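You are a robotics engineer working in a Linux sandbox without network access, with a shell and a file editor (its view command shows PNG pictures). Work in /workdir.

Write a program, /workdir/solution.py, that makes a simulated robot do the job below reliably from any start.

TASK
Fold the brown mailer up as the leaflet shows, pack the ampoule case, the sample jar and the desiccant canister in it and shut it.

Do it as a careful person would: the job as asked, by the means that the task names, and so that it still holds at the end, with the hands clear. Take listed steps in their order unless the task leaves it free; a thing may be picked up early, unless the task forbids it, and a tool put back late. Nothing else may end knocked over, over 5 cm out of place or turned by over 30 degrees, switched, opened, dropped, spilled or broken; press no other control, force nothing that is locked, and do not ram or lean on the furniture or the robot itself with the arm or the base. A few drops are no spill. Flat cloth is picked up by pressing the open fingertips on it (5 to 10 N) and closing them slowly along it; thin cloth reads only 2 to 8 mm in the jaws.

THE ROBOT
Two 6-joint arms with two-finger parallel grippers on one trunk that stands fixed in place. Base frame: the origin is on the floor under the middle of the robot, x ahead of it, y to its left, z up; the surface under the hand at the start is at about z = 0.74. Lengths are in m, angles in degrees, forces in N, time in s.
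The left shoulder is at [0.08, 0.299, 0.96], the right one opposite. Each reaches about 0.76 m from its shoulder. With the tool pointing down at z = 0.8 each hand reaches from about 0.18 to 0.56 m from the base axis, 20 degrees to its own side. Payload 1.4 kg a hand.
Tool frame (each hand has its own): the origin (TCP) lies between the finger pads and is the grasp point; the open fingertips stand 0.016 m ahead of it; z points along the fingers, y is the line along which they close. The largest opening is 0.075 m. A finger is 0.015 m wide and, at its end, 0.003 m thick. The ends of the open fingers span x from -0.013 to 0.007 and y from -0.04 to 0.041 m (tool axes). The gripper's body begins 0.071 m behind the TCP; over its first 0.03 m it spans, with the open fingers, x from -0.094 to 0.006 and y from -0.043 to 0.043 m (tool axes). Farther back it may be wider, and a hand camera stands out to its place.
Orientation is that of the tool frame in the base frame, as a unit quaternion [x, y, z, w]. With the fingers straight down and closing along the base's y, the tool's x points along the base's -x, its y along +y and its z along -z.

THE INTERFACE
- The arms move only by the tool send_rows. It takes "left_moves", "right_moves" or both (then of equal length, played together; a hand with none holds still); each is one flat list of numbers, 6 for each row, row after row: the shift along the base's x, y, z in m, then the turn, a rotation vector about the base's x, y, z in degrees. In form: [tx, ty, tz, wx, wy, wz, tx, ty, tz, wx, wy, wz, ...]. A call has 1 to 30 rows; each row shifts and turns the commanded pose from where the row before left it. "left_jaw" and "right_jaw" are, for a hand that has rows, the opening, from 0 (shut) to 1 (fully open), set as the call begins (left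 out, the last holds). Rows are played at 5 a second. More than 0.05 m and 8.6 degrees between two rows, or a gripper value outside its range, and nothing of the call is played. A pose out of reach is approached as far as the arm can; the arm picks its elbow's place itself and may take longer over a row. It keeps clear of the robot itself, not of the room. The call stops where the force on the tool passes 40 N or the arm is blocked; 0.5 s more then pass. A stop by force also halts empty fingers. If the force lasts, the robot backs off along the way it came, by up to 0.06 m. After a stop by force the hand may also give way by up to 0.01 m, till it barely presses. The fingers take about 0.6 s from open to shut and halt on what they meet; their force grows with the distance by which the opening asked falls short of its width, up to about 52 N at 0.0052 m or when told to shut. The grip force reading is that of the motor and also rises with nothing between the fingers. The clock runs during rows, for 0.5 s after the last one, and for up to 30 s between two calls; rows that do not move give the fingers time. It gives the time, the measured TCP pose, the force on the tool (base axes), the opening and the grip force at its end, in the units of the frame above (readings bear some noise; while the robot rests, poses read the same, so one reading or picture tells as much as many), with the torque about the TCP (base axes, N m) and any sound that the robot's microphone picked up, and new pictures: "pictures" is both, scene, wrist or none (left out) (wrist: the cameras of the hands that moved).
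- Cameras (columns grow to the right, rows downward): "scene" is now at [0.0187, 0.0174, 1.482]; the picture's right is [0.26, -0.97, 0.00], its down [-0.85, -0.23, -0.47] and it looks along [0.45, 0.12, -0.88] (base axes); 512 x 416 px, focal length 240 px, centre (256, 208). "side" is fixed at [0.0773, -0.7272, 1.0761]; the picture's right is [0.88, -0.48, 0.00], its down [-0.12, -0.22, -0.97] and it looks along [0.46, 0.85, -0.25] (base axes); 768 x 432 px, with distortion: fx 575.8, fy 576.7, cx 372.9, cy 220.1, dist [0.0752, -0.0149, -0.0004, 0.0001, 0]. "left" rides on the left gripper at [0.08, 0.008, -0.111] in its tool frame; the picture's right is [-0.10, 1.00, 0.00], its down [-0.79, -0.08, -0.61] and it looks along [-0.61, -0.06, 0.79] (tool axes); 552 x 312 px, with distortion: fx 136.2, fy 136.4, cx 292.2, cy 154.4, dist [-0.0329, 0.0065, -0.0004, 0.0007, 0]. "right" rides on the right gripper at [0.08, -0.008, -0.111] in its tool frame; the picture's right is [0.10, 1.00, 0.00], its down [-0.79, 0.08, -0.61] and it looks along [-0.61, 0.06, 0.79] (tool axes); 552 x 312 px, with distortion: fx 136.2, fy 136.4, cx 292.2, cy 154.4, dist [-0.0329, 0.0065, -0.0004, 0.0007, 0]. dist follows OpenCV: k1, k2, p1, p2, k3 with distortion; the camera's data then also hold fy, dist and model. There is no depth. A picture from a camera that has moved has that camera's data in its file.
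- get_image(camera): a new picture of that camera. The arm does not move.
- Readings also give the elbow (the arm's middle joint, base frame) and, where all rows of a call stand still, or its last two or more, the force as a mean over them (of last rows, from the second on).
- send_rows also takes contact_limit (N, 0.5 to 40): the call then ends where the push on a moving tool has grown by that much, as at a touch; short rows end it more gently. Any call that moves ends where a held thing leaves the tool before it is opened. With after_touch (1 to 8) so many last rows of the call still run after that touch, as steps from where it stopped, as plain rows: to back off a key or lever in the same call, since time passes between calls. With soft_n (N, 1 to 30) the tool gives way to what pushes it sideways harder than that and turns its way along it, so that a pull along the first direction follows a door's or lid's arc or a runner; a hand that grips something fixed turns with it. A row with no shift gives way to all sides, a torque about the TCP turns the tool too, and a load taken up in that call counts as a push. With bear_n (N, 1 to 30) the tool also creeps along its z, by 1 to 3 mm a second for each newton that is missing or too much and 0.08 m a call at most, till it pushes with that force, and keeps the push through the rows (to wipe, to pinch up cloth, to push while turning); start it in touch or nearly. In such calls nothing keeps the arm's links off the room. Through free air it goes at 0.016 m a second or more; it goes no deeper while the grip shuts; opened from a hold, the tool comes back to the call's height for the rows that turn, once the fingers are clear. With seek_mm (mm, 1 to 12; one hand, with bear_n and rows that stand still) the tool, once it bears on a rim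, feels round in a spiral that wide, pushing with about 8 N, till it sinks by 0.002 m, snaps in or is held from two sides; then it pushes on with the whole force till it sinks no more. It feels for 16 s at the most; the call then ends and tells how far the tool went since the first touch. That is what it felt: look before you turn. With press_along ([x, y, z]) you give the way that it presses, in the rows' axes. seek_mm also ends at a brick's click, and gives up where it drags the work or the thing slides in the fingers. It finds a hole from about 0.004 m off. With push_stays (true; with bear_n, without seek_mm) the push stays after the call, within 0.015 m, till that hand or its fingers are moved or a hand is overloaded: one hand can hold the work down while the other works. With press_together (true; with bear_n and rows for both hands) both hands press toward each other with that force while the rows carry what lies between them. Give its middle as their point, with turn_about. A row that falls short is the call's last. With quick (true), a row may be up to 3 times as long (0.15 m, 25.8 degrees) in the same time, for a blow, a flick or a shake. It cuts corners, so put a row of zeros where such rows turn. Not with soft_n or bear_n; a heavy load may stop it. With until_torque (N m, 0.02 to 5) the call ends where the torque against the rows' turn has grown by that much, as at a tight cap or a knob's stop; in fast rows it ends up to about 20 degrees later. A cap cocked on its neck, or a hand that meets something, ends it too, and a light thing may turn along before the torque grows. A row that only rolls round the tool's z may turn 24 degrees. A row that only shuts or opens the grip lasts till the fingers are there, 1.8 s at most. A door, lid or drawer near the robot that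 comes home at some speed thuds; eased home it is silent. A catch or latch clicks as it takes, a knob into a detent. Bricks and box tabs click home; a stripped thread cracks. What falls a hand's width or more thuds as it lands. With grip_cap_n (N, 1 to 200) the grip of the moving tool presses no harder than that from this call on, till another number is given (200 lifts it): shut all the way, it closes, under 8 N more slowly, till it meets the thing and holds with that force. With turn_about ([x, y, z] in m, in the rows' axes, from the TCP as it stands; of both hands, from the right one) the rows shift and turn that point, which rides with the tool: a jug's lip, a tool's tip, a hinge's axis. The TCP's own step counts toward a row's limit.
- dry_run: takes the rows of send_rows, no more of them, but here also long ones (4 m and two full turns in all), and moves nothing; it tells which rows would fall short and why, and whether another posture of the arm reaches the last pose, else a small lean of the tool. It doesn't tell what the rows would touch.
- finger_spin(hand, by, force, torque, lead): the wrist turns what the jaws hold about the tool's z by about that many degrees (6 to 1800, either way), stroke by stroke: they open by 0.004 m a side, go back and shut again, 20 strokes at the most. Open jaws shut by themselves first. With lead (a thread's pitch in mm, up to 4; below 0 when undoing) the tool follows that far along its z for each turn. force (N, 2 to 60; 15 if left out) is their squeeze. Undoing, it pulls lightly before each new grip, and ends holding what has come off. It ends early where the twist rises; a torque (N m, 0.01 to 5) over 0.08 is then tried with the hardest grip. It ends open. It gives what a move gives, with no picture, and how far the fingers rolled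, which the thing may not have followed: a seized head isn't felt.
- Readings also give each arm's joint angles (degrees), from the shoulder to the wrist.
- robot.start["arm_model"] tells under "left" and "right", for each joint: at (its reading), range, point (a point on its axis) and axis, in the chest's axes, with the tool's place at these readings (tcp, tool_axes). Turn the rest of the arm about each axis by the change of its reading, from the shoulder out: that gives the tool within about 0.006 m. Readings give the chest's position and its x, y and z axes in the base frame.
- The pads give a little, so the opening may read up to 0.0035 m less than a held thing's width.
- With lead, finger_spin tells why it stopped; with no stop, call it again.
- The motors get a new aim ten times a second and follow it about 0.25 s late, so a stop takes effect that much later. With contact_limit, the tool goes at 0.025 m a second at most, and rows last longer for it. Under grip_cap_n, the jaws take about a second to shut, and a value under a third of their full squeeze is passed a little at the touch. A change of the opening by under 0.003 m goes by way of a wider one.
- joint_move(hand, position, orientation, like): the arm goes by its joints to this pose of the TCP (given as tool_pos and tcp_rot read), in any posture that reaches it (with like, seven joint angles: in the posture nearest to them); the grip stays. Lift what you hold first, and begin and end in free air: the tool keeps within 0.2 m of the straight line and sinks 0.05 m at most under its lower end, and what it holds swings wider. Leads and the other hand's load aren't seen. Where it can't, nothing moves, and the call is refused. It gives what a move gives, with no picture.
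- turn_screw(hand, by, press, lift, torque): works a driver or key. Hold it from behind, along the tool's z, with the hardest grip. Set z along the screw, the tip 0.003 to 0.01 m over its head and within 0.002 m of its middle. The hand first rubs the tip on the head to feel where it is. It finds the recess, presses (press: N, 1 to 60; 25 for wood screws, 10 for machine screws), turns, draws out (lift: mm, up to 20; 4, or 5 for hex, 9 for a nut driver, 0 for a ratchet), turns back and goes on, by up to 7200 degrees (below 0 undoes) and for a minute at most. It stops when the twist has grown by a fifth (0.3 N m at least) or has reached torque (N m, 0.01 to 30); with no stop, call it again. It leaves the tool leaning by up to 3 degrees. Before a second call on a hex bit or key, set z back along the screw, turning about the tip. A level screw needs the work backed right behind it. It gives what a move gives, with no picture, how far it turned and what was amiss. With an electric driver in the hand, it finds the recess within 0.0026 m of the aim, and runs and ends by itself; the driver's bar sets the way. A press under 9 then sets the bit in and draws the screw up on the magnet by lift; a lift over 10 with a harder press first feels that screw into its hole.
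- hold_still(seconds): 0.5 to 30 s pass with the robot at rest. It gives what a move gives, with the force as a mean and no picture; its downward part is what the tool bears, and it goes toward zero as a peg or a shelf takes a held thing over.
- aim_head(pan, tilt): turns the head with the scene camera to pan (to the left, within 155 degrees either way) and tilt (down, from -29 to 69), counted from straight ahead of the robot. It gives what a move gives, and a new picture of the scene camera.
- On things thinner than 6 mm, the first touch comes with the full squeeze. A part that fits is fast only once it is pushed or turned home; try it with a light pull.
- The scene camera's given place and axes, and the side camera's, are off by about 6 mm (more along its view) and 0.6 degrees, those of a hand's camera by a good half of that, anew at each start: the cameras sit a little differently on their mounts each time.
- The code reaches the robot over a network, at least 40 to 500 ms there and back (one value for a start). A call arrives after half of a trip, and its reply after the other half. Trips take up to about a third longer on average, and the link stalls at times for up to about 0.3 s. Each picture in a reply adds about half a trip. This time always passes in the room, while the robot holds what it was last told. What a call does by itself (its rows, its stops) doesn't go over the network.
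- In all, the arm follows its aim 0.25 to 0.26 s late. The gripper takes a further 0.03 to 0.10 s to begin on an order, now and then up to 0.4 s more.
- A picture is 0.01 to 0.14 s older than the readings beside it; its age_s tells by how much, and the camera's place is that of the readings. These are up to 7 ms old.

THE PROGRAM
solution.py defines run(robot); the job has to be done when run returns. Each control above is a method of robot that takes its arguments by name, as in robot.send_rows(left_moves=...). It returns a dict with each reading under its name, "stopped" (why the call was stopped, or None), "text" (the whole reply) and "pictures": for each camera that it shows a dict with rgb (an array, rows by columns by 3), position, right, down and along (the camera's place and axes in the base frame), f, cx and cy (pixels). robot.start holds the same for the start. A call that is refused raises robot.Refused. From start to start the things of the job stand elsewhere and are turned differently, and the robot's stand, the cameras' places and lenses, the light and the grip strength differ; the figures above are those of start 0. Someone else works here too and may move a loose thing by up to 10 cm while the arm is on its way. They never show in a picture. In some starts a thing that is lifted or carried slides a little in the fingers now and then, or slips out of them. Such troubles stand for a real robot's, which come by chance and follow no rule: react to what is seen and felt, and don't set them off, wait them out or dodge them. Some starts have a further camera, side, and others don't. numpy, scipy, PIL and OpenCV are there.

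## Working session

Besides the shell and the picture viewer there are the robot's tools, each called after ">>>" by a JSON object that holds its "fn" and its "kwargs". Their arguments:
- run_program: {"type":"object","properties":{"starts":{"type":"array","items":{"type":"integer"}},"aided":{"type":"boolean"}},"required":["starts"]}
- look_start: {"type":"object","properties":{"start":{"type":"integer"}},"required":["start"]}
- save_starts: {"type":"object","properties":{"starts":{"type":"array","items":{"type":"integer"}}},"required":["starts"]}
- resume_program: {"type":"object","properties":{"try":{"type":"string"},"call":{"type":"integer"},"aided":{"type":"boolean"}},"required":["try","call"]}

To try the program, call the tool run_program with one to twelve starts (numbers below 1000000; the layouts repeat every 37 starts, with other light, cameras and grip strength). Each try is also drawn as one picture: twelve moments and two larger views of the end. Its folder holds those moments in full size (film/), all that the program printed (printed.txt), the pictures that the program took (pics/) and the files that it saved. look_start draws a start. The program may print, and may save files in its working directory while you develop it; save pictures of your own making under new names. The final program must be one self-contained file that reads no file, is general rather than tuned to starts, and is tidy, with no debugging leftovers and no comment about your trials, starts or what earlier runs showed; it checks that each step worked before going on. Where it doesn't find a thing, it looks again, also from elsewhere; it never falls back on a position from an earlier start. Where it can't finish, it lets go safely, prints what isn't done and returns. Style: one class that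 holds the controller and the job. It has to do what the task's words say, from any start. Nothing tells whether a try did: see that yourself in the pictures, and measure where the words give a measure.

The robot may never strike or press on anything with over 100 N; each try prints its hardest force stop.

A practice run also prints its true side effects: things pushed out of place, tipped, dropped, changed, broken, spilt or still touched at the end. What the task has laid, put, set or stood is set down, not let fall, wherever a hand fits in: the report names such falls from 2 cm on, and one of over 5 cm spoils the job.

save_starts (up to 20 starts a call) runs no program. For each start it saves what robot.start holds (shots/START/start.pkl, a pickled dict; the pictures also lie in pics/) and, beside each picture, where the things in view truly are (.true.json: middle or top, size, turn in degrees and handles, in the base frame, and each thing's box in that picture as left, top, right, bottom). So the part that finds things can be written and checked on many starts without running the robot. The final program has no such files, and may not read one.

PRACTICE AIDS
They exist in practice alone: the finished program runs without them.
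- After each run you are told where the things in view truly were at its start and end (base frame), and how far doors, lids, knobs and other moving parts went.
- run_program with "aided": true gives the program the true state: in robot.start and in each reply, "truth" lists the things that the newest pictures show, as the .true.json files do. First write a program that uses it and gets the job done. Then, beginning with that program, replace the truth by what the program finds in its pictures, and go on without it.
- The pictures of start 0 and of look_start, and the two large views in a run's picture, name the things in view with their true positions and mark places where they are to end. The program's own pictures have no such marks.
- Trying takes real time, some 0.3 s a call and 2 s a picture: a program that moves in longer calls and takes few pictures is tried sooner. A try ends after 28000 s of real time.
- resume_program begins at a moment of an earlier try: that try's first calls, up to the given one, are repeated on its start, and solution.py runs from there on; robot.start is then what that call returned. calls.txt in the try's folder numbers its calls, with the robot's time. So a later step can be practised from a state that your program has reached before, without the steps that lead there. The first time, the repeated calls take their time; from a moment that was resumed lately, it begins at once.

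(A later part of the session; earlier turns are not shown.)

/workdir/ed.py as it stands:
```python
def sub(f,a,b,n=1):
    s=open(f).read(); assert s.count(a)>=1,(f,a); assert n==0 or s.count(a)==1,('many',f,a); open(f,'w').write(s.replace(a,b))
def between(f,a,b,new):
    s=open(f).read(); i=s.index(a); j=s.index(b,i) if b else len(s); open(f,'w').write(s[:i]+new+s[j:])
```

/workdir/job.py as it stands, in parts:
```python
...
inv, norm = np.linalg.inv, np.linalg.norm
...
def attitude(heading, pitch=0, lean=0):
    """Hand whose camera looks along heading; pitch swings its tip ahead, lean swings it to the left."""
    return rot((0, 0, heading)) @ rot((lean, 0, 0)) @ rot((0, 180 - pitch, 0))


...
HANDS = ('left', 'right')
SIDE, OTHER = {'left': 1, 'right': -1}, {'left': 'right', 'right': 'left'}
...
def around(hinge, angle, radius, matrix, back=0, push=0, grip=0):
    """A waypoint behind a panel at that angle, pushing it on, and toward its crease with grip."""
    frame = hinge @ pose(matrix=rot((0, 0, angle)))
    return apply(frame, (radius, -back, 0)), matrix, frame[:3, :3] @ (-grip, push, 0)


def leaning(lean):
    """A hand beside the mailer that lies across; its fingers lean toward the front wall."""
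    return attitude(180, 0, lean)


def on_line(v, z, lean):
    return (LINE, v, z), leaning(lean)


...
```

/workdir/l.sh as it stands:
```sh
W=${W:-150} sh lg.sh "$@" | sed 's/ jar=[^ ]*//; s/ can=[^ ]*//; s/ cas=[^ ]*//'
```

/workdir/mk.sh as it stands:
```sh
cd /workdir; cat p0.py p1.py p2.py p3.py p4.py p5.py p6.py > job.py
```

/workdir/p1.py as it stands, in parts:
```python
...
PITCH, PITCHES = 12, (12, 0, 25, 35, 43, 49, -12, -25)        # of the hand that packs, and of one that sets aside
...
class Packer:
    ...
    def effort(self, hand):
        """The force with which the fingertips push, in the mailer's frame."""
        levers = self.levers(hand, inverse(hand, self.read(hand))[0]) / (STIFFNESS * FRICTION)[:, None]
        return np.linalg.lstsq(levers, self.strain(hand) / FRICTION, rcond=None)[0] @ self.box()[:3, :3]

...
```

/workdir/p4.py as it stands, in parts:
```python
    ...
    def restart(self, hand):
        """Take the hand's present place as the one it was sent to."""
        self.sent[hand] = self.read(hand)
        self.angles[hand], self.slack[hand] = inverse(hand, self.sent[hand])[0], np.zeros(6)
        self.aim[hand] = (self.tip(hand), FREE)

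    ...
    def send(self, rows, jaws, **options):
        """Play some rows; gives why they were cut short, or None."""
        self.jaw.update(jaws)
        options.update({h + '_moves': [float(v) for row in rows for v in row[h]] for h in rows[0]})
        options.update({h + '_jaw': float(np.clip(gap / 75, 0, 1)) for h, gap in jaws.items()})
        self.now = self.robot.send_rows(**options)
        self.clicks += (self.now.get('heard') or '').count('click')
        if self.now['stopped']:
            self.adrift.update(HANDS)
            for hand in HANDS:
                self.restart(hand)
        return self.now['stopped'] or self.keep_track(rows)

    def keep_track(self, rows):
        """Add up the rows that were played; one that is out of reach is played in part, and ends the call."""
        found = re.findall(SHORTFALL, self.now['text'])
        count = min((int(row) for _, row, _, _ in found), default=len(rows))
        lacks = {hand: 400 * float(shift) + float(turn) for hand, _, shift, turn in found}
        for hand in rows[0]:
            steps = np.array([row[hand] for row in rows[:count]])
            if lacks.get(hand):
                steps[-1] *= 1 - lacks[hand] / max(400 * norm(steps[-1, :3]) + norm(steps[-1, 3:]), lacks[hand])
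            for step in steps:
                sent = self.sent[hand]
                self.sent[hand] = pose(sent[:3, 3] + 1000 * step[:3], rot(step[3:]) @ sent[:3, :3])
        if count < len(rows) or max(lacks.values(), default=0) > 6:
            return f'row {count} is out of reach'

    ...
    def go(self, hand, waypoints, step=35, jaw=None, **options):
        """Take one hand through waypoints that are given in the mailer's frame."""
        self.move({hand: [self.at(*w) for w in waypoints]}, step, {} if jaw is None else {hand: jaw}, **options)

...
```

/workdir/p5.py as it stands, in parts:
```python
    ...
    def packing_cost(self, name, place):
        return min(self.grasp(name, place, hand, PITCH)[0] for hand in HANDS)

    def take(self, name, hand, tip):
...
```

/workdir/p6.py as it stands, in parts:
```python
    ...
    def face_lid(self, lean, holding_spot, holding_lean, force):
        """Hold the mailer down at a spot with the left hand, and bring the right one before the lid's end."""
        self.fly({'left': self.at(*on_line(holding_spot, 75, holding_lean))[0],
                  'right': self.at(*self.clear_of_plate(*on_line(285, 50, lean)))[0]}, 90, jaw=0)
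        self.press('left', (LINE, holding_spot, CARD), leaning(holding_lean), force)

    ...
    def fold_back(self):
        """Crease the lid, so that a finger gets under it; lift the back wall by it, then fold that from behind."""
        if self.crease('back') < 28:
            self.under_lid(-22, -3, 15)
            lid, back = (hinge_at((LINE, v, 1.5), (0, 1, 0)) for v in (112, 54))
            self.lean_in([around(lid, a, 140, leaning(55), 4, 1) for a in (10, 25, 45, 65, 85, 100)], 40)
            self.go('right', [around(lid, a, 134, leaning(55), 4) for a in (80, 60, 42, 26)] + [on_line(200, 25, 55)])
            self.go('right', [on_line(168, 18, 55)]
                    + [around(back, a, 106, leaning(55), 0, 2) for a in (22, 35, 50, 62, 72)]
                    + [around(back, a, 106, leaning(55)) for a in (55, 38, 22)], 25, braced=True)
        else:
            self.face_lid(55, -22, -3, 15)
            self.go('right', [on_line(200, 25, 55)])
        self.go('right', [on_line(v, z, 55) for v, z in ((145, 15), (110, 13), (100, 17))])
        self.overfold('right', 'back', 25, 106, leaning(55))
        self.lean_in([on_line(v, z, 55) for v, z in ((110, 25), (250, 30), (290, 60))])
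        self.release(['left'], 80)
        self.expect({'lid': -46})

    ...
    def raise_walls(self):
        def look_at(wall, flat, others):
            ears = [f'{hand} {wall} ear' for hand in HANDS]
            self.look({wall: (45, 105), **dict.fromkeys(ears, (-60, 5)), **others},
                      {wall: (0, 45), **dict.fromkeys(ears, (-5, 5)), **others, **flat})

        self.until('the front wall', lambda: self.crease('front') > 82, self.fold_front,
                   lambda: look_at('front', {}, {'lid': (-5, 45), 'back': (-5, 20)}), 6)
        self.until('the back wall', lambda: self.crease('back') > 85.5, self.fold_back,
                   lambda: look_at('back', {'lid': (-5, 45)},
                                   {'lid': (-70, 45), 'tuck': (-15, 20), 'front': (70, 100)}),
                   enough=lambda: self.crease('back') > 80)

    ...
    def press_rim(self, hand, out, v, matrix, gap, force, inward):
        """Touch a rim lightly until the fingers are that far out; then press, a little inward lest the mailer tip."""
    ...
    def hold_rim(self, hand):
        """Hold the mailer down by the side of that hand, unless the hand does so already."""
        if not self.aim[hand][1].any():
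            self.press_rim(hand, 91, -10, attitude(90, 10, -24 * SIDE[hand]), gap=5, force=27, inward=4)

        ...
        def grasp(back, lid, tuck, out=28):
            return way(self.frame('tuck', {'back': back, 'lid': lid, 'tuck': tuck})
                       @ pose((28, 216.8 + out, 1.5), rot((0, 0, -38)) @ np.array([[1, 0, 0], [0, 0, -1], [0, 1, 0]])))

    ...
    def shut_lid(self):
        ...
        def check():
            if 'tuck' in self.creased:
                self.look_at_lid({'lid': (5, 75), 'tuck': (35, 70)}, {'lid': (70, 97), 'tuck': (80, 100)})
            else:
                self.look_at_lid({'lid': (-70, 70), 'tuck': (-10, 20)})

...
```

```bash
cd /workdir && cat > e1.py <<'E'
from ed import *
sub('p5.py','''        return min(self.grasp(name, place, hand, PITCH)[0] for hand in HANDS)
''','''        """The cost of the grasp for packing, even if the thing comes to stand a little nearer or farther."""
        return max(min(self.grasp(name, place + (x, 0, 0), hand, PITCH)[0] for hand in HANDS) for x in (-14, 14))
''')
between('p4.py',"        if self.now['stopped']:\n            self.adrift","    def keep_track",'''        reason = self.now['stopped'] or self.keep_track(rows)
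        for hand in HANDS:
            if self.now['stopped'] or self.has_eased(hand):
                reason = reason or f'after row {len(rows)} the {hand} hand no longer pushes'
                self.adrift.add(hand)
                self.restart(hand)
        return reason

    def has_eased(self, hand):
        """Whether the motors show far less than a hand is told to push with."""
        return self.aim[hand][1].any() and norm(self.effort(hand)) > max(12, 3 * norm(self.now[hand + '_force']))

''')
sub('p4.py','''            if lacks.get(hand):
''','''            if lacks.get(hand):
                self.adrift.add(hand)
''')
sub('p6.py',"self.press_rim(hand, 91, -10, attitude(90, 10, -24 * SIDE[hand]), gap=5, force=27, inward=4)","self.press_rim(hand, 92.5, -10, attitude(90, 10, -24 * SIDE[hand]), gap=5, force=26, inward=3)")
sub('p6.py',"{'lid': (-70, 70), 'tuck': (-10, 20)}","{'lid': (-70, 90), 'tuck': (-10, 20)}")
between('p6.py',"            self.go('right', [on_line(168, 18, 55)]","        else:\n            self.face_lid(55",'''            self.go('right', [on_line(165, 12, 55), on_line(138, 11, 55)], 15)
            self.go('right', [around(back, a, 68, leaning(55), 0, push, 1.5)
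                              for a, push in ((8, 0), (20, 3), (36, 3.5), (54, 3.5), (72, 3.5))]
                    + [around(back, a, 72, leaning(55)) for a in (50, 28, 10)], 12, braced=True)
''')
sub('p6.py','''            self.go('right', [on_line(200, 25, 55)])
        self.go('right', [on_line(v, z, 55) for v, z in ((145, 15), (110, 13), (100, 17))])
''','''            self.go('right', [on_line(200, 25, 55), on_line(145, 13, 55)])
        self.go('right', [on_line(112, 12, 55), on_line(100, 16, 55)], 12)
''')
E
python e1.py; sh mk.sh; for s in 185 153 171 189 190 160; do grep -m1 "the back wall call" runs/088_start$s/out.txt; done; W=130 sh l.sh 088 189 92 108
```

```text
-- the back wall call 75 t=195 cpu=12
-- the back wall call 66 t=195 cpu=12
-- the back wall call 82 t=236 cpu=12
-- the back wall call 88 t=201 cpu=13
-- the back wall call 75 t=194 cpu=13
-- the back wall call 64 t=174 cpu=10
92 fold_back R 30,96,138 e0,4,-2 F1,-1,-1 back=13 lid=84 tuck=3 M=399,164,175/0
93 fold_back R 29,201,24 e-1,1,-1 F0,-2,0 back=0 lid=38 tuck=1
94 fold_back R 29,156,43 e-1,4,2 F0,-3,-2 lid=53 M=400,166,176/0
95 STOP fold_back row 3 (left hand):  40 N 
96 fold_back L 33,-29,3 e3,-7,0 F0,1,-16 back=5 lid=47 tuck=0 M=402,182,179/0
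97 fold_back R 25,107,18 e-5,7,1 F1,-4,-3 lid=53
97 fold_back R 25,107,18 e-5,7,1 F1,-4,-3 
98 overfold/bend R 27,95,42 e-3,4,4 F0,-7,1 back=25 lid=58
99 overfold/bend R 29,68,63 e-1,-4,13 F0,-6,-1 back=54 lid=60
100 overfold/bend R 31,37,75 e1,-6,23 F-1,-9,-7 back=90 lid=11 tuck=-3
101 overfold/bend R 31,17,55 e1,-5,12 F0,-8,-9 back=113 lid=-26 tuck=-1
102 overfold/bend R 31,14,53 e1,-7,11 F0,-8,-10 back=117 lid=-34
103 overfold R 31,10,51 e1,-4,13 F-1,-8,-11 back=121 lid=-43
104 overfold R 33,-3,41 e3,-13,7 F1,-7,-23 back=140 lid=-73 Rbe=-8
106 STOP overfold row 1 (right hand): the arm was blocked (hand on something outside)
106 overfold R 32,-7,43 e2,-17,10 F0,0,0 back=130 Lbe=-4 lid=-60 Rbe=-4 M=405,190,174/0
!! Setback with the back wall: row 1 (right hand): the arm was blocked (hand on something outside)
107 let_go L 37,-34,4 e0,0,0 F0,0,0 
```

```bash
cd /workdir && cat > exp.py <<'E'
from dev import *
class Exp(Dev): only=None
class W(Dev): only=[3]
RESUME=[('runs/088_start%d/st%d.pkl'%a,W) for a in ((185,75),(153,66),(189,88),(171,82),(160,64))]
E
```

```text
(no output)
```

>>> {"fn": "resume_program", "kwargs": {"try": "088_start185", "call": 75, "aided": true}}

```text
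start 185: the program ran to its end; ended at 257 s after 22 calls; force stops 1, the hardest at 40 N; side effects: none; picture: runs/089_start185/film.png
truly, at the start (base frame, m): brown mailer middle [0.449, 0.107, 0.742], turned -72.0 degrees; ampoule case middle [0.337, -0.204, 0.749], turned 98.0 degrees; brown mailer inside top [0.453, 0.108, 0.743], turned -72.0 degrees; sample jar middle [0.33, 0.352, 0.752], turned -32.0 degrees; desiccant canister middle [0.508, 0.336, 0.748], turned 88.0 degrees; brown mailer right front ear middle [0.407, -0.026, 0.741], turned to -0.0 degrees (shut 90.0, open 0.0); brown mailer front wall middle [0.371, 0.082, 0.741], turned to 0.0 degrees (shut 90.0, open 0.0); brown mailer left front ear middle [0.336, 0.19, 0.741], turned to -0.0 degrees (shut 90.0, open 0.0); brown mailer left inner wall middle [0.391, 0.285, 0.742], turned to 0.0 degrees (shut 90.0, open 0.0); brown mailer left wall top middle [0.401, 0.254, 0.742], turned to -0.0 degrees (shut 90.0, open 0.0); brown mailer left outer wall middle [0.411, 0.224, 0.742], turned to -0.0 degrees (shut 90.0, open 0.0); brown mailer right outer wall middle [0.487, -0.009, 0.742], turned to 0.0 degrees (shut 90.0, open 0.0); brown mailer right wall top middle [0.497, -0.04, 0.742], turned to 0.0 degrees (shut 90.0, open 0.0); brown mailer left back ear middle [0.492, 0.241, 0.742], turned to 0.0 degrees (shut 90.0, open 0.0); brown mailer right inner wall middle [0.507, -0.07, 0.742], turned to 0.0 degrees (shut 90.0, open 0.0); brown mailer back wall middle [0.528, 0.133, 0.742], turned to 0.0 degrees (shut 90.0, open 0.0)
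truly, at the end (base frame, m): brown mailer middle [0.386, 0.132, 0.741], turned -171.0 degrees; ampoule case middle [0.307, -0.324, 0.749], turned -5.0 degrees; brown mailer inside top [0.387, 0.128, 0.743], turned -171.0 degrees; sample jar middle [0.33, 0.352, 0.752], turned -32.0 degrees; desiccant canister middle [0.508, 0.336, 0.748], turned 88.0 degrees; brown mailer right front ear middle [0.27, 0.182, 0.771], turned to -42.8 degrees (shut 90.0, open 0.0); brown mailer front wall middle [0.378, 0.182, 0.77], turned to 95.5 degrees (shut 90.0, open 0.0); brown mailer tuck flap middle [0.411, -0.026, 0.876], turned to -1.1 degrees (shut 90.0, open 0.0); brown mailer left front ear middle [0.482, 0.215, 0.771], turned to -42.8 degrees (shut 90.0, open 0.0); brown mailer lid middle [0.401, 0.036, 0.831], turned to -53.5 degrees (shut 90.0, open 0.0); brown mailer right lid wing middle [0.299, 0.02, 0.831], turned to 0.2 degrees (shut 90.0, open 0.0); brown mailer back wall middle [0.395, 0.078, 0.771], turned to 89.8 degrees (shut 90.0, open 0.0); brown mailer right outer wall middle [0.265, 0.113, 0.742], turned to 0.0 degrees (shut 90.0, open 0.0); hose plug middle [0.44, -0.455, 0.747], turned -180.0 degrees; brown mailer left lid wing middle [0.503, 0.052, 0.831], turned to 0.1 degrees (shut 90.0, open 0.0); brown mailer right wall top middle [0.233, 0.108, 0.742], turned to -0.1 degrees (shut 90.0, open 0.0)
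truly, parts that move: brown mailer right front ear turns from 90 (shut) to 0 (open) degrees: -0 at the start, -75.5 to 0.1 on the way, -42.8 at the end; brown mailer front wall turns from 90 (shut) to 0 (open) degrees: 0 at the start, 0 to 160.1 on the way, 95.5 at the end; brown mailer left front ear turns from 90 (shut) to 0 (open) degrees: -0 at the start, -75.5 to 0.1 on the way, -42.8 at the end; brown mailer left inner wall turns from 90 (shut) to 0 (open) degrees: 0 at the start, 0 to 0.3 on the way, 0.2 at the end; brown mailer left wall top turns from 90 (shut) to 0 (open) degrees: -0 at the start, -0.1 to 0.1 on the way, 0.1 at the end; brown mailer left outer wall turns from 90 (shut) to 0 (open) degrees: -0 at the start, -0.2 to 3 on the way, 0 at the end; brown mailer right outer wall turns from 90 (shut) to 0 (open) degrees: 0 at the start, 0 to 4 on the way, 0 at the end; brown mailer right wall top turns from 90 (shut) to 0 (open) degrees: 0 at the start, -0.2 to 0 on the way, -0.1 at the end
The mailer is folded, packed and shut.
```

>>> {"fn": "resume_program", "kwargs": {"try": "088_start189", "call": 88, "aided": true}}

```text
start 189: the program ran to its end; ended at 258 s after 22 calls; force stops 0; side effects: none; picture: runs/090_start189/film.png
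truly, at the start (base frame, m): brown mailer middle [0.4, 0.141, 0.741], turned -127.0 degrees; ampoule case middle [0.339, -0.183, 0.749], turned 82.0 degrees; brown mailer inside top [0.403, 0.138, 0.743], turned -127.0 degrees; sample jar middle [0.389, 0.354, 0.752], turned 99.0 degrees; desiccant canister middle [0.299, 0.306, 0.748], turned 61.0 degrees; brown mailer right inner wall middle [0.289, -0.009, 0.741], turned to 0.0 degrees (shut 90.0, open 0.0); brown mailer right wall top middle [0.308, 0.017, 0.741], turned to 0.0 degrees (shut 90.0, open 0.0); brown mailer right outer wall middle [0.327, 0.043, 0.741], turned to -0.0 degrees (shut 90.0, open 0.0); brown mailer right front ear middle [0.267, 0.098, 0.741], turned to -0.0 degrees (shut 90.0, open 0.0); brown mailer right back ear middle [0.398, 0.001, 0.741], turned to 0.0 degrees (shut 90.0, open 0.0); brown mailer front wall middle [0.334, 0.19, 0.741], turned to 0.0 degrees (shut 90.0, open 0.0); brown mailer right lid wing middle [0.471, -0.04, 0.741], turned to 0.0 degrees (shut 90.0, open 0.0); brown mailer left front ear middle [0.402, 0.281, 0.741], turned to -0.0 degrees (shut 90.0, open 0.0); brown mailer back wall middle [0.467, 0.091, 0.741], turned to -0.0 degrees (shut 90.0, open 0.0); brown mailer left outer wall middle [0.473, 0.239, 0.741], turned to -0.0 degrees (shut 90.0, open 0.0); brown mailer lid middle [0.532, 0.043, 0.741], turned to -0.0 degrees (shut 90.0, open 0.0)
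truly, at the end (base frame, m): brown mailer middle [0.401, 0.175, 0.741], turned 180.0 degrees; ampoule case middle [0.325, -0.285, 0.749], turned 2.0 degrees; brown mailer inside top [0.401, 0.171, 0.743], turned 180.0 degrees; sample jar middle [0.403, 0.426, 0.752], turned 111.0 degrees; desiccant canister middle [0.32, 0.391, 0.748], turned 110.0 degrees; brown mailer right front ear middle [0.294, 0.242, 0.771], turned to -43.7 degrees (shut 90.0, open 0.0); brown mailer front wall middle [0.401, 0.226, 0.77], turned to 95.7 degrees (shut 90.0, open 0.0); brown mailer right lid wing middle [0.298, 0.078, 0.832], turned to 0.1 degrees (shut 90.0, open 0.0); brown mailer lid middle [0.401, 0.078, 0.831], turned to -51.2 degrees (shut 90.0, open 0.0); hose plug middle [0.39, -0.405, 0.747], turned -180.0 degrees; brown mailer tuck flap middle [0.401, 0.016, 0.879], turned to -1.0 degrees (shut 90.0, open 0.0); brown mailer right outer wall middle [0.278, 0.175, 0.742], turned to 0.0 degrees (shut 90.0, open 0.0); hose plug middle [0.345, -0.445, 0.747], turned -180.0 degrees; brown mailer back wall middle [0.401, 0.12, 0.771], turned to 88.8 degrees (shut 90.0, open 0.0); brown mailer left front ear middle [0.508, 0.242, 0.771], turned to -43.7 degrees (shut 90.0, open 0.0); brown mailer right back ear middle [0.293, 0.105, 0.769], turned to -40.7 degrees (shut 90.0, open 0.0)
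truly, parts that move: brown mailer right inner wall turns from 90 (shut) to 0 (open) degrees: 0 at the start, 0 to 0 on the way, -0 at the end; brown mailer right wall top turns from 90 (shut) to 0 (open) degrees: 0 at the start, 0 to 0 on the way, 0 at the end; brown mailer right outer wall turns from 90 (shut) to 0 (open) degrees: -0 at the start, -0 to 3 on the way, 0 at the end; brown mailer right front ear turns from 90 (shut) to 0 (open) degrees: -0 at the start, -76.9 to 0.3 on the way, -43.7 at the end; brown mailer right back ear turns from 90 (shut) to 0 (open) degrees: 0 at the start, -73.1 to 0.3 on the way, -40.7 at the end; brown mailer front wall turns from 90 (shut) to 0 (open) degrees: 0 at the start, 0 to 160.5 on the way, 95.7 at the end; brown mailer right lid wing turns from 90 (shut) to 0 (open) degrees: 0 at the start, -0.1 to 0.2 on the way, 0.1 at the end; brown mailer left front ear turns from 90 (shut) to 0 (open) degrees: -0 at the start, -76.9 to 0.2 on the way, -43.7 at the end
The mailer is folded, packed and shut.
```

```bash
cd /workdir; for d in runs/089* runs/090*; do echo $d; sed 's/ jar=[^ ]*//; s/ can=[^ ]*//; s/ cas=[^ ]*//' $d/out.txt | cut -c1-130 | tail -n +5; done
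```

```text
runs/089_start185
78 under_lid R 33,250,5 e3,0,-3 F0,0,1 
79 fold_back R 30,92,138 e0,0,-2 F0,0,0 back=13 lid=86 tuck=2
80 fold_back R 30,202,24 e0,2,-1 F-1,-2,0 back=0 lid=40 tuck=1
81 fold_back R 2,145,32 e-28,7,21 F4,-6,-7 lid=49 M=388,130,-172/0
82 fold_back R 30,127,14 e0,2,0 F0,-2,-1 back=8 lid=42 tuck=-1 M=387,132,-171/0
83 fold_back R 28,108,14 e-2,8,-2 F0,-4,-1 back=11 lid=47
84 overfold/bend R 30,96,36 e0,5,-2 F0,-6,2 back=35 lid=46
85 overfold/bend R 32,74,55 e2,-2,6 F-1,-5,1 back=62 lid=41
86 overfold/bend R 35,48,62 e5,-1,8 F-2,-7,-3 back=90 lid=1
87 overfold/bend R 36,23,50 e6,-4,5 F-1,-6,-5 back=117 lid=-36 M=386,132,-171/0
88 overfold/bend R 36,16,46 e6,-5,5 F-1,-5,-7 back=125 lid=-47 tuck=-2
89 overfold R 36,11,43 e6,-3,5 F-1,-6,-10 back=132 lid=-57 tuck=-1
90 overfold R 36,3,36 e6,-8,3 F1,-10,-24 back=146 lid=-77 Rbe=-21
93 overfold R 31,75,40 e1,3,-4 F0,-1,0 back=92 lid=-54 Rbe=-44
94 fold_back R 31,292,59 e1,2,-1 F-1,-1,-1 back=90
95 fold_back/release L 29,-24,82 e-1,-2,-1 F0,0,0 Lbe=-44
96 SEE 385,134,-171 err -1,2,0 back=89(90) Lbe=-21 Rbe=-45 lid=-51(-54) tuck=-10(-1) front=94(96) s l r 1.0s 
!! The mailer is folded, packed and shut.
END call 97 t=257 cpu=1 
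runs/090_start189
91 under_lid R 31,253,5 e1,3,-3 F0,-1,0 
92 fold_back R 29,96,138 e-1,5,-2 F1,-2,-1 back=13 lid=84 tuck=3
93 fold_back R 29,200,24 e-1,0,-1 F0,-1,-1 back=0 lid=38 tuck=1
94 fold_back R 1,134,42 e-29,-4,31 F3,-6,-8 lid=54 tuck=-2 M=402,172,180/0
95 fold_back R 31,127,13 e1,2,-1 F0,-1,-1 back=7 lid=44 tuck=-1 M=401,175,-180/0
96 fold_back R 31,107,11 e1,7,-5 F0,-3,-1 back=9 lid=50 M=401,176,-180/0
97 overfold/bend R 31,101,26 e1,10,-12 F0,-6,3 back=26 lid=42
98 overfold/bend R 33,87,45 e3,2,2 F0,-6,3 back=48
99 overfold/bend R 35,63,58 e5,-2,5 F-1,-6,1 back=75 lid=33
100 overfold/bend R 37,37,59 e7,-1,8 F-1,-7,-4 back=101 lid=-2
101 overfold/bend R 38,19,51 e8,-2,9 F-1,-7,-8 back=120 lid=-33
102 overfold R 38,12,47 e8,-3,9 F-1,-8,-11 back=128 lid=-49
103 overfold R 39,0,38 e9,-10,5 F0,-10,-24 back=144 lid=-74 Rbe=-20
106 overfold R 30,75,40 e0,3,-4 F0,0,-1 back=90 lid=-51 Rbe=-41 M=401,175,180/0
107 fold_back R 30,293,57 e0,3,-3 F0,-1,0 back=89
108 fold_back/release L 31,-24,84 e1,-2,0 F0,0,0 Lbe=-41
109 SEE 403,169,180 err 2,-6,0 back=89(89) Lbe=-11 Rbe=-41 lid=-51(-51) tuck=1(-1) front=94(96) s l r 0.7s 
!! The mailer is folded, packed and shut.
END call 110 t=258 cpu=1 
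```

```bash
cd /workdir && cat > e1.py <<'E'
from ed import *
between('p6.py',"            self.go('right', [around(lid, a, 134","            self.go('right', [around(back, a, 68",'''            sliding = ((86, 120), (76, 85), (72, 50), (66, 28), (50, 16))  # the lid's end stays clear of the hand
            self.go('right', [around(lid, a, r, leaning(55), 4) for a, r in sliding], 15)
''')
sub('p6.py',"look_at('back', {'lid': (-5, 45)},","look_at('back', {'lid': (-5, 85)},")
E
python e1.py; sh mk.sh; awk 'length>120' p?.py; grep STOP runs/089_start185/out.txt; grep -n "force" runs/089_start185/calls.txt | head -3; grep STOP runs/088_start185/out.txt | head -2
```

```text
48 STOP under_lid stopped in row 12 (right hand): the force on the tool passed its limit at 40 N (the readings are from after the stop); the commanded pose is now the measured one
93 STOP overfold stopped in row 4 (right hand): the force on the tool passed its limit at 45 N (the readings are from after the stop); the commanded pose is now the measured one
```

>>> {"fn": "run_program", "kwargs": {"starts": [185,187,234,192,193,194,195,196,198,199,200,201], "aided": true}}

```text
start 185: the program ran to its end; ended at 932 s after 369 calls; force stops 0; side effects: none; picture: runs/091_start185/film.png
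truly, at the start (base frame, m): brown mailer middle [0.449, 0.107, 0.742], turned -72.0 degrees; ampoule case middle [0.337, -0.204, 0.749], turned 98.0 degrees; brown mailer inside top [0.453, 0.108, 0.743], turned -72.0 degrees; sample jar middle [0.33, 0.352, 0.752], turned -32.0 degrees; desiccant canister middle [0.508, 0.336, 0.748], turned 88.0 degrees; brown mailer right front ear middle [0.407, -0.026, 0.741], turned to -0.0 degrees (shut 90.0, open 0.0); brown mailer front wall middle [0.371, 0.082, 0.741], turned to 0.0 degrees (shut 90.0, open 0.0); brown mailer left front ear middle [0.336, 0.19, 0.741], turned to -0.0 degrees (shut 90.0, open 0.0); brown mailer left inner wall middle [0.391, 0.285, 0.742], turned to 0.0 degrees (shut 90.0, open 0.0); brown mailer left wall top middle [0.401, 0.254, 0.742], turned to -0.0 degrees (shut 90.0, open 0.0); brown mailer left outer wall middle [0.411, 0.224, 0.742], turned to -0.0 degrees (shut 90.0, open 0.0); brown mailer right outer wall middle [0.487, -0.009, 0.742], turned to 0.0 degrees (shut 90.0, open 0.0); brown mailer right wall top middle [0.497, -0.04, 0.742], turned to 0.0 degrees (shut 90.0, open 0.0); brown mailer left back ear middle [0.492, 0.241, 0.742], turned to 0.0 degrees (shut 90.0, open 0.0); brown mailer right inner wall middle [0.507, -0.07, 0.742], turned to 0.0 degrees (shut 90.0, open 0.0); brown mailer back wall middle [0.528, 0.133, 0.742], turned to 0.0 degrees (shut 90.0, open 0.0)
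truly, at the end (base frame, m): brown mailer middle [0.43, 0.054, 0.741], turned -90.0 degrees; ampoule case middle [0.431, 0.014, 0.752], turned 0.0 degrees; brown mailer inside top [0.434, 0.054, 0.743], turned -90.0 degrees; sample jar middle [0.455, 0.088, 0.755], turned -36.0 degrees; desiccant canister middle [0.405, 0.063, 0.751], turned 85.0 degrees; brown mailer left wall top middle [0.43, 0.145, 0.799], turned to 93.1 degrees (shut 90.0, open 0.0); brown mailer left front ear middle [0.399, 0.144, 0.769], turned to 89.9 degrees (shut 90.0, open 0.0); brown mailer left outer wall middle [0.43, 0.148, 0.771], turned to 89.5 degrees (shut 90.0, open 0.0); brown mailer left inner wall middle [0.43, 0.141, 0.771], turned to 86.2 degrees (shut 90.0, open 0.0); brown mailer left lid wing middle [0.436, 0.133, 0.776], turned to 97.9 degrees (shut 90.0, open 0.0); brown mailer left back ear middle [0.462, 0.144, 0.771], turned to 89.8 degrees (shut 90.0, open 0.0); brown mailer lid middle [0.436, 0.054, 0.797], turned to 96.5 degrees (shut 90.0, open 0.0); hose plug middle [0.44, -0.455, 0.747], turned -180.0 degrees; brown mailer front wall middle [0.376, 0.054, 0.77], turned to 89.6 degrees (shut 90.0, open 0.0); brown mailer tuck flap middle [0.381, 0.054, 0.769], turned to 82.4 degrees (shut 90.0, open 0.0); hose plug middle [0.395, -0.495, 0.747], turned -180.0 degrees
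truly, parts that move: brown mailer right front ear turns from 90 (shut) to 0 (open) degrees: -0 at the start, -75.1 to 150 on the way, 89.5 at the end; brown mailer front wall turns from 90 (shut) to 0 (open) degrees: 0 at the start, 0 to 160 on the way, 89.6 at the end; brown mailer left front ear turns from 90 (shut) to 0 (open) degrees: -0 at the start, -75.1 to 164.6 on the way, 89.9 at the end; brown mailer left inner wall turns from 90 (shut) to 0 (open) degrees: 0 at the start, 0 to 110.5 on the way, 86.2 at the end; brown mailer left wall top turns from 90 (shut) to 0 (open) degrees: -0 at the start, -0.1 to 99.4 on the way, 93.1 at the end; brown mailer left outer wall turns from 90 (shut) to 0 (open) degrees: -0 at the start, -0.1 to 90.5 on the way, 89.5 at the end; brown mailer right outer wall turns from 90 (shut) to 0 (open) degrees: 0 at the start, 0 to 90.5 on the way, 89.6 at the end; brown mailer right wall top turns from 90 (shut) to 0 (open) degrees: 0 at the start, -0.2 to 99.2 on the way, 81.7 at the end
The mailer is folded, packed and shut.

start 187: the program ran to its end; ended at 916 s after 413 calls; force stops 0; side effects: none; picture: runs/091_start187/film.png
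truly, at the start (base frame, m): brown mailer middle [0.396, 0.019, 0.741], turned -162.0 degrees; ampoule case middle [0.266, -0.296, 0.749], turned 4.0 degrees; brown mailer inside top [0.397, 0.015, 0.743], turned -162.0 degrees; sample jar middle [0.36, 0.208, 0.752], turned -170.0 degrees; desiccant canister middle [0.32, 0.301, 0.748], turned -155.0 degrees; brown mailer right back ear middle [0.313, -0.094, 0.741], turned to 0.0 degrees (shut 90.0, open 0.0); brown mailer right outer wall middle [0.28, -0.019, 0.741], turned to -0.0 degrees (shut 90.0, open 0.0); brown mailer right lid wing middle [0.349, -0.17, 0.741], turned to 0.0 degrees (shut 90.0, open 0.0); brown mailer right wall top middle [0.249, -0.029, 0.741], turned to 0.0 degrees (shut 90.0, open 0.0); brown mailer back wall middle [0.422, -0.06, 0.741], turned to -0.0 degrees (shut 90.0, open 0.0); brown mailer right inner wall middle [0.218, -0.038, 0.741], turned to 0.0 degrees (shut 90.0, open 0.0); brown mailer lid middle [0.447, -0.138, 0.741], turned to -0.0 degrees (shut 90.0, open 0.0); brown mailer right front ear middle [0.263, 0.062, 0.741], turned to -0.0 degrees (shut 90.0, open 0.0); brown mailer front wall middle [0.371, 0.098, 0.741], turned to 0.0 degrees (shut 90.0, open 0.0); brown mailer tuck flap middle [0.471, -0.211, 0.741], turned to -0.0 degrees (shut 90.0, open 0.0); brown mailer left back ear middle [0.529, -0.024, 0.741], turned to 0.0 degrees (shut 90.0, open 0.0)
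truly, at the end (base frame, m): brown mailer middle [0.453, 0.043, 0.741], turned -85.0 degrees; ampoule case middle [0.46, 0.002, 0.752], turned 5.0 degrees; brown mailer inside top [0.457, 0.043, 0.743], turned -85.0 degrees; sample jar middle [0.47, 0.08, 0.755], turned -140.0 degrees; desiccant canister middle [0.435, 0.049, 0.751], turned -148.0 degrees; brown mailer left wall top middle [0.445, 0.133, 0.799], turned to 92.4 degrees (shut 90.0, open 0.0); brown mailer left front ear middle [0.415, 0.13, 0.769], turned to 89.5 degrees (shut 90.0, open 0.0); brown mailer left outer wall middle [0.445, 0.136, 0.771], turned to 89.5 degrees (shut 90.0, open 0.0); brown mailer left inner wall middle [0.446, 0.129, 0.771], turned to 86.8 degrees (shut 90.0, open 0.0); brown mailer left lid wing middle [0.453, 0.122, 0.776], turned to 98.8 degrees (shut 90.0, open 0.0); hose plug middle [0.39, -0.455, 0.747], turned -180.0 degrees; brown mailer left back ear middle [0.478, 0.135, 0.771], turned to 89.5 degrees (shut 90.0, open 0.0); hose plug middle [0.345, -0.495, 0.747], turned -180.0 degrees; brown mailer lid middle [0.459, 0.043, 0.797], turned to 96.7 degrees (shut 90.0, open 0.0); brown mailer right wall top middle [0.461, -0.047, 0.8], turned to 87.3 degrees (shut 90.0, open 0.0); brown mailer front wall middle [0.399, 0.038, 0.77], turned to 89.6 degrees (shut 90.0, open 0.0)
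truly, parts that move: brown mailer right back ear turns from 90 (shut) to 0 (open) degrees: 0 at the start, -77.4 to 169.2 on the way, 89.5 at the end; brown mailer right outer wall turns from 90 (shut) to 0 (open) degrees: -0 at the start, -0.5 to 90.5 on the way, 89.5 at the end; brown mailer right lid wing turns from 90 (shut) to 0 (open) degrees: 0 at the start, 0 to 172 on the way, 98.3 at the end; brown mailer right wall top turns from 90 (shut) to 0 (open) degrees: 0 at the start, 0 to 99.4 on the way, 87.3 at the end; brown mailer back wall turns from 90 (shut) to 0 (open) degrees: -0 at the start, -0.3 to 160.7 on the way, 85.8 at the end; brown mailer right inner wall turns from 90 (shut) to 0 (open) degrees: 0 at the start, 0 to 110.7 on the way, 91.9 at the end; brown mailer lid turns from 90 (shut) to 0 (open) degrees: -0 at the start, -84.6 to 96.8 on the way, 96.7 at the end; brown mailer right front ear turns from 90 (shut) to 0 (open) degrees: -0 at the start, -75.2 to 148 on the way, 89.5 at the end
Setback with setting the sample jar aside: the sample jar has moved
Setback with shutting the lid: the fingers do not hold the tuck against the wings
The mailer is folded, packed and shut.

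start 234: the program ran to its end; ended at 1020 s after 424 calls; force stops 1, the hardest at 40 N; side effects: none; picture: runs/091_start234/film.png
truly, at the start (base frame, m): brown mailer middle [0.525, -0.029, 0.741], turned 143.0 degrees; ampoule case middle [0.301, -0.314, 0.749], turned 127.0 degrees; brown mailer inside top [0.522, -0.032, 0.743], turned 143.0 degrees; sample jar middle [0.588, 0.229, 0.752], turned -6.0 degrees; desiccant canister middle [0.645, 0.071, 0.748], turned 145.0 degrees; brown mailer right inner wall middle [0.376, 0.084, 0.741], turned to -0.0 degrees (shut 90.0, open 0.0); brown mailer right wall top middle [0.402, 0.065, 0.741], turned to -0.0 degrees (shut 90.0, open 0.0); brown mailer right front ear middle [0.484, 0.105, 0.741], turned to -0.0 degrees (shut 90.0, open 0.0); brown mailer right outer wall middle [0.427, 0.045, 0.741], turned to -0.0 degrees (shut 90.0, open 0.0); brown mailer right lid wing middle [0.343, -0.098, 0.741], turned to 0.0 degrees (shut 90.0, open 0.0); brown mailer tuck flap middle [0.378, -0.222, 0.741], turned to -0.0 degrees (shut 90.0, open 0.0); brown mailer right back ear middle [0.385, -0.025, 0.741], turned to 0.0 degrees (shut 90.0, open 0.0); brown mailer lid middle [0.425, -0.16, 0.741], turned to -0.0 degrees (shut 90.0, open 0.0); brown mailer front wall middle [0.575, 0.037, 0.741], turned to 0.0 degrees (shut 90.0, open 0.0); brown mailer back wall middle [0.474, -0.095, 0.741], turned to -0.0 degrees (shut 90.0, open 0.0); brown mailer left lid wing middle [0.507, -0.223, 0.741], turned to 0.0 degrees (shut 90.0, open 0.0)
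truly, at the end (base frame, m): brown mailer middle [0.449, -0.048, 0.741], turned -86.0 degrees; ampoule case middle [0.454, -0.087, 0.752], turned -177.0 degrees; brown mailer inside top [0.453, -0.048, 0.743], turned -86.0 degrees; sample jar middle [0.458, -0.014, 0.755], turned 12.0 degrees; desiccant canister middle [0.422, -0.042, 0.751], turned 172.0 degrees; brown mailer right wall top middle [0.455, -0.138, 0.8], turned to 82.4 degrees (shut 90.0, open 0.0); brown mailer right front ear middle [0.424, -0.14, 0.769], turned to 89.5 degrees (shut 90.0, open 0.0); brown mailer right outer wall middle [0.455, -0.141, 0.771], turned to 89.5 degrees (shut 90.0, open 0.0); brown mailer right inner wall middle [0.454, -0.134, 0.772], turned to 96.9 degrees (shut 90.0, open 0.0); brown mailer right lid wing middle [0.462, -0.126, 0.776], turned to 98.6 degrees (shut 90.0, open 0.0); brown mailer right back ear middle [0.488, -0.136, 0.771], turned to 89.6 degrees (shut 90.0, open 0.0); brown mailer left wall top middle [0.443, 0.042, 0.8], turned to 80.7 degrees (shut 90.0, open 0.0); brown mailer lid middle [0.456, -0.048, 0.797], turned to 98.3 degrees (shut 90.0, open 0.0); brown mailer front wall middle [0.395, -0.052, 0.77], turned to 89.9 degrees (shut 90.0, open 0.0); brown mailer left front ear middle [0.413, 0.04, 0.769], turned to 89.7 degrees (shut 90.0, open 0.0); brown mailer tuck flap middle [0.401, -0.051, 0.769], turned to 80.4 degrees (shut 90.0, open 0.0)
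truly, parts that move: brown mailer right inner wall turns from 90 (shut) to 0 (open) degrees: -0 at the start, -0 to 110.4 on the way, 96.9 at the end; brown mailer right wall top turns from 90 (shut) to 0 (open) degrees: -0 at the start, -0 to 99.2 on the way, 82.4 at the end; brown mailer right front ear turns from 90 (shut) to 0 (open) degrees: -0 at the start, -76.3 to 151.4 on the way, 89.5 at the end; brown mailer right outer wall turns from 90 (shut) to 0 (open) degrees: -0 at the start, -4.7 to 90.5 on the way, 89.5 at the end; brown mailer right lid wing turns from 90 (shut) to 0 (open) degrees: 0 at the start, -1.2 to 172 on the way, 98.6 at the end; brown mailer tuck flap turns from 90 (shut) to 0 (open) degrees: -0 at the start, -1.4 to 116.4 on the way, 80.4 at the end; brown mailer right back ear turns from 90 (shut) to 0 (open) degrees: 0 at the start, -72.3 to 171.2 on the way, 89.6 at the end; brown mailer lid turns from 90 (shut) to 0 (open) degrees: -0 at the start, -82.8 to 98.4 on the way, 98.3 at the end
Setback with packing the sample jar: the sample jar has moved
Setback with shutting the lid: the mailer is not seen as expected
The mailer is folded, packed and shut.

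start 192: the program ran to its end; ended at 951 s after 388 calls; force stops 0; side effects: none; picture: runs/091_start192/film.png
truly, at the start (base frame, m): brown mailer middle [0.41, 0.084, 0.741], turned -114.0 degrees; ampoule case middle [0.628, -0.168, 0.749], turned -122.0 degrees; brown mailer inside top [0.414, 0.082, 0.743], turned -114.0 degrees; sample jar middle [0.462, 0.373, 0.752], turned 41.0 degrees; desiccant canister middle [0.391, 0.42, 0.748], turned 71.0 degrees; brown mailer left front ear middle [0.382, 0.221, 0.741], turned to -0.0 degrees (shut 90.0, open 0.0); brown mailer right front ear middle [0.289, 0.013, 0.741], turned to -0.0 degrees (shut 90.0, open 0.0); brown mailer right wall top middle [0.347, -0.058, 0.741], turned to 0.0 degrees (shut 90.0, open 0.0); brown mailer right inner wall middle [0.334, -0.087, 0.741], turned to 0.0 degrees (shut 90.0, open 0.0); brown mailer right outer wall middle [0.36, -0.028, 0.741], turned to -0.0 degrees (shut 90.0, open 0.0); brown mailer front wall middle [0.335, 0.118, 0.741], turned to 0.0 degrees (shut 90.0, open 0.0); brown mailer left wall top middle [0.473, 0.225, 0.741], turned to 0.0 degrees (shut 90.0, open 0.0); brown mailer left outer wall middle [0.46, 0.196, 0.741], turned to -0.0 degrees (shut 90.0, open 0.0); brown mailer left inner wall middle [0.486, 0.254, 0.741], turned to 0.0 degrees (shut 90.0, open 0.0); brown mailer right back ear middle [0.438, -0.053, 0.741], turned to 0.0 degrees (shut 90.0, open 0.0); brown mailer back wall middle [0.486, 0.05, 0.741], turned to -0.0 degrees (shut 90.0, open 0.0)
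truly, at the end (base frame, m): brown mailer middle [0.454, 0.05, 0.741], turned -91.0 degrees; ampoule case middle [0.453, 0.011, 0.752], turned 179.0 degrees; brown mailer inside top [0.458, 0.05, 0.743], turned -91.0 degrees; sample jar middle [0.478, 0.085, 0.755], turned 32.0 degrees; desiccant canister middle [0.436, 0.061, 0.751], turned -43.0 degrees; brown mailer left wall top middle [0.456, 0.14, 0.799], turned to 92.9 degrees (shut 90.0, open 0.0); brown mailer left front ear middle [0.426, 0.14, 0.769], turned to 89.5 degrees (shut 90.0, open 0.0); brown mailer left outer wall middle [0.456, 0.143, 0.771], turned to 89.5 degrees (shut 90.0, open 0.0); brown mailer left inner wall middle [0.456, 0.136, 0.771], turned to 86.4 degrees (shut 90.0, open 0.0); brown mailer left lid wing middle [0.463, 0.128, 0.776], turned to 98.7 degrees (shut 90.0, open 0.0); brown mailer left back ear middle [0.489, 0.139, 0.771], turned to 89.6 degrees (shut 90.0, open 0.0); hose plug middle [0.445, -0.445, 0.747], turned -180.0 degrees; hose plug middle [0.49, -0.405, 0.747], turned -180.0 degrees; hose plug middle [0.4, -0.49, 0.747], turned -180.0 degrees; brown mailer lid middle [0.461, 0.049, 0.797], turned to 97.2 degrees (shut 90.0, open 0.0); brown mailer front wall middle [0.4, 0.051, 0.77], turned to 90.0 degrees (shut 90.0, open 0.0)
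truly, parts that move: brown mailer left front ear turns from 90 (shut) to 0 (open) degrees: -0 at the start, -75.9 to 162.5 on the way, 89.5 at the end; brown mailer right front ear turns from 90 (shut) to 0 (open) degrees: -0 at the start, -75.9 to 155.8 on the way, 89.5 at the end; brown mailer right wall top turns from 90 (shut) to 0 (open) degrees: 0 at the start, 0 to 99.3 on the way, 82.7 at the end; brown mailer right inner wall turns from 90 (shut) to 0 (open) degrees: 0 at the start, 0 to 110.6 on the way, 96.5 at the end; brown mailer right outer wall turns from 90 (shut) to 0 (open) degrees: -0 at the start, -0.1 to 90.5 on the way, 89.5 at the end; brown mailer front wall turns from 90 (shut) to 0 (open) degrees: 0 at the start, 0 to 160.2 on the way, 90 at the end; brown mailer left wall top turns from 90 (shut) to 0 (open) degrees: 0 at the start, -0.1 to 99.2 on the way, 92.9 at the end; brown mailer left outer wall turns from 90 (shut) to 0 (open) degrees: -0 at the start, -0 to 90.5 on the way, 89.5 at the end
Setback with packing the desiccant canister: the desiccant canister has moved
The mailer is folded, packed and shut.

start 193: the program ran to its end; ended at 907 s after 371 calls; force stops 0; side effects: none; picture: runs/091_start193/film.png
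truly, at the start (base frame, m): brown mailer middle [0.404, 0.01, 0.741], turned -84.0 degrees; ampoule case middle [0.386, -0.298, 0.749], turned 162.0 degrees; brown mailer inside top [0.408, 0.01, 0.743], turned -84.0 degrees; sample jar middle [0.398, 0.397, 0.752], turned 176.0 degrees; desiccant canister middle [0.517, 0.223, 0.748], turned 168.0 degrees; brown mailer left wall top middle [0.388, 0.164, 0.741], turned to 0.0 degrees (shut 90.0, open 0.0); brown mailer left inner wall middle [0.385, 0.195, 0.741], turned to 0.0 degrees (shut 90.0, open 0.0); brown mailer left outer wall middle [0.391, 0.132, 0.741], turned to -0.0 degrees (shut 90.0, open 0.0); brown mailer left front ear middle [0.311, 0.115, 0.741], turned to -0.0 degrees (shut 90.0, open 0.0); brown mailer left back ear middle [0.473, 0.131, 0.741], turned to 0.0 degrees (shut 90.0, open 0.0); brown mailer right front ear middle [0.334, -0.111, 0.741], turned to -0.0 degrees (shut 90.0, open 0.0); brown mailer front wall middle [0.321, 0.002, 0.741], turned to 0.0 degrees (shut 90.0, open 0.0); brown mailer right outer wall middle [0.416, -0.112, 0.741], turned to -0.0 degrees (shut 90.0, open 0.0); brown mailer back wall middle [0.486, 0.018, 0.741], turned to -0.0 degrees (shut 90.0, open 0.0); brown mailer right wall top middle [0.419, -0.144, 0.741], turned to 0.0 degrees (shut 90.0, open 0.0); brown mailer left lid wing middle [0.557, 0.129, 0.741], turned to 0.0 degrees (shut 90.0, open 0.0)
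truly, at the end (base frame, m): brown mailer middle [0.443, 0.055, 0.741], turned -91.0 degrees; ampoule case middle [0.439, 0.015, 0.752], turned 179.0 degrees; brown mailer inside top [0.447, 0.055, 0.743], turned -91.0 degrees; sample jar middle [0.462, 0.089, 0.755], turned 160.0 degrees; desiccant canister middle [0.422, 0.065, 0.751], turned 178.0 degrees; brown mailer left wall top middle [0.445, 0.146, 0.8], turned to 89.9 degrees (shut 90.0, open 0.0); brown mailer left front ear middle [0.414, 0.146, 0.769], turned to 89.5 degrees (shut 90.0, open 0.0); brown mailer left outer wall middle [0.445, 0.149, 0.771], turned to 89.5 degrees (shut 90.0, open 0.0); brown mailer left inner wall middle [0.445, 0.142, 0.771], turned to 89.4 degrees (shut 90.0, open 0.0); brown mailer left lid wing middle [0.451, 0.134, 0.776], turned to 98.6 degrees (shut 90.0, open 0.0); brown mailer left back ear middle [0.477, 0.145, 0.771], turned to 89.6 degrees (shut 90.0, open 0.0); hose plug middle [0.44, -0.455, 0.747], turned -180.0 degrees; brown mailer lid middle [0.449, 0.055, 0.797], turned to 96.8 degrees (shut 90.0, open 0.0); hose plug middle [0.395, -0.495, 0.747], turned -180.0 degrees; brown mailer front wall middle [0.389, 0.056, 0.77], turned to 89.8 degrees (shut 90.0, open 0.0); brown mailer tuck flap middle [0.395, 0.056, 0.769], turned to 82.1 degrees (shut 90.0, open 0.0)
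truly, parts that move: brown mailer left wall top turns from 90 (shut) to 0 (open) degrees: 0 at the start, -0.1 to 99.4 on the way, 89.9 at the end; brown mailer left inner wall turns from 90 (shut) to 0 (open) degrees: 0 at the start, 0 to 110.8 on the way, 89.4 at the end; brown mailer left outer wall turns from 90 (shut) to 0 (open) degrees: -0 at the start, -0 to 90.5 on the way, 89.5 at the end; brown mailer left front ear turns from 90 (shut) to 0 (open) degrees: -0 at the start, -75.3 to 161 on the way, 89.5 at the end; brown mailer left back ear turns from 90 (shut) to 0 (open) degrees: 0 at the start, -76.6 to 158.4 on the way, 89.6 at the end; brown mailer right front ear turns from 90 (shut) to 0 (open) degrees: -0 at the start, -75.3 to 154.2 on the way, 89.5 at the end; brown mailer front wall turns from 90 (shut) to 0 (open) degrees: 0 at the start, 0 to 160.1 on the way, 89.8 at the end; brown mailer right outer wall turns from 90 (shut) to 0 (open) degrees: -0 at the start, -0.1 to 90.5 on the way, 89.6 at the end
The mailer is folded, packed and shut.

start 194: the program ran to its end; ended at 868 s after 404 calls; force stops 1, the hardest at 40 N; side effects: none; picture: runs/091_start194/film.png
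truly, at the start (base frame, m): brown mailer middle [0.425, 0.14, 0.741], turned -135.0 degrees; ampoule case middle [0.341, -0.12, 0.749], turned 178.0 degrees; brown mailer inside top [0.428, 0.137, 0.743], turned -135.0 degrees; sample jar middle [0.393, 0.336, 0.752], turned 172.0 degrees; desiccant canister middle [0.577, 0.363, 0.748], turned 31.0 degrees; brown mailer right inner wall middle [0.293, 0.008, 0.741], turned to 0.0 degrees (shut 90.0, open 0.0); brown mailer right wall top middle [0.316, 0.03, 0.741], turned to 0.0 degrees (shut 90.0, open 0.0); brown mailer right outer wall middle [0.338, 0.053, 0.741], turned to -0.0 degrees (shut 90.0, open 0.0); brown mailer front wall middle [0.367, 0.198, 0.741], turned to 0.0 degrees (shut 90.0, open 0.0); brown mailer right front ear middle [0.287, 0.117, 0.741], turned to -0.0 degrees (shut 90.0, open 0.0); brown mailer right back ear middle [0.402, 0.002, 0.741], turned to 0.0 degrees (shut 90.0, open 0.0); brown mailer left front ear middle [0.448, 0.278, 0.741], turned to -0.0 degrees (shut 90.0, open 0.0); brown mailer left outer wall middle [0.512, 0.226, 0.741], turned to -0.0 degrees (shut 90.0, open 0.0); brown mailer right lid wing middle [0.469, -0.05, 0.741], turned to 0.0 degrees (shut 90.0, open 0.0); brown mailer left wall top middle [0.535, 0.249, 0.741], turned to 0.0 degrees (shut 90.0, open 0.0); brown mailer back wall middle [0.484, 0.081, 0.741], turned to -0.0 degrees (shut 90.0, open 0.0)
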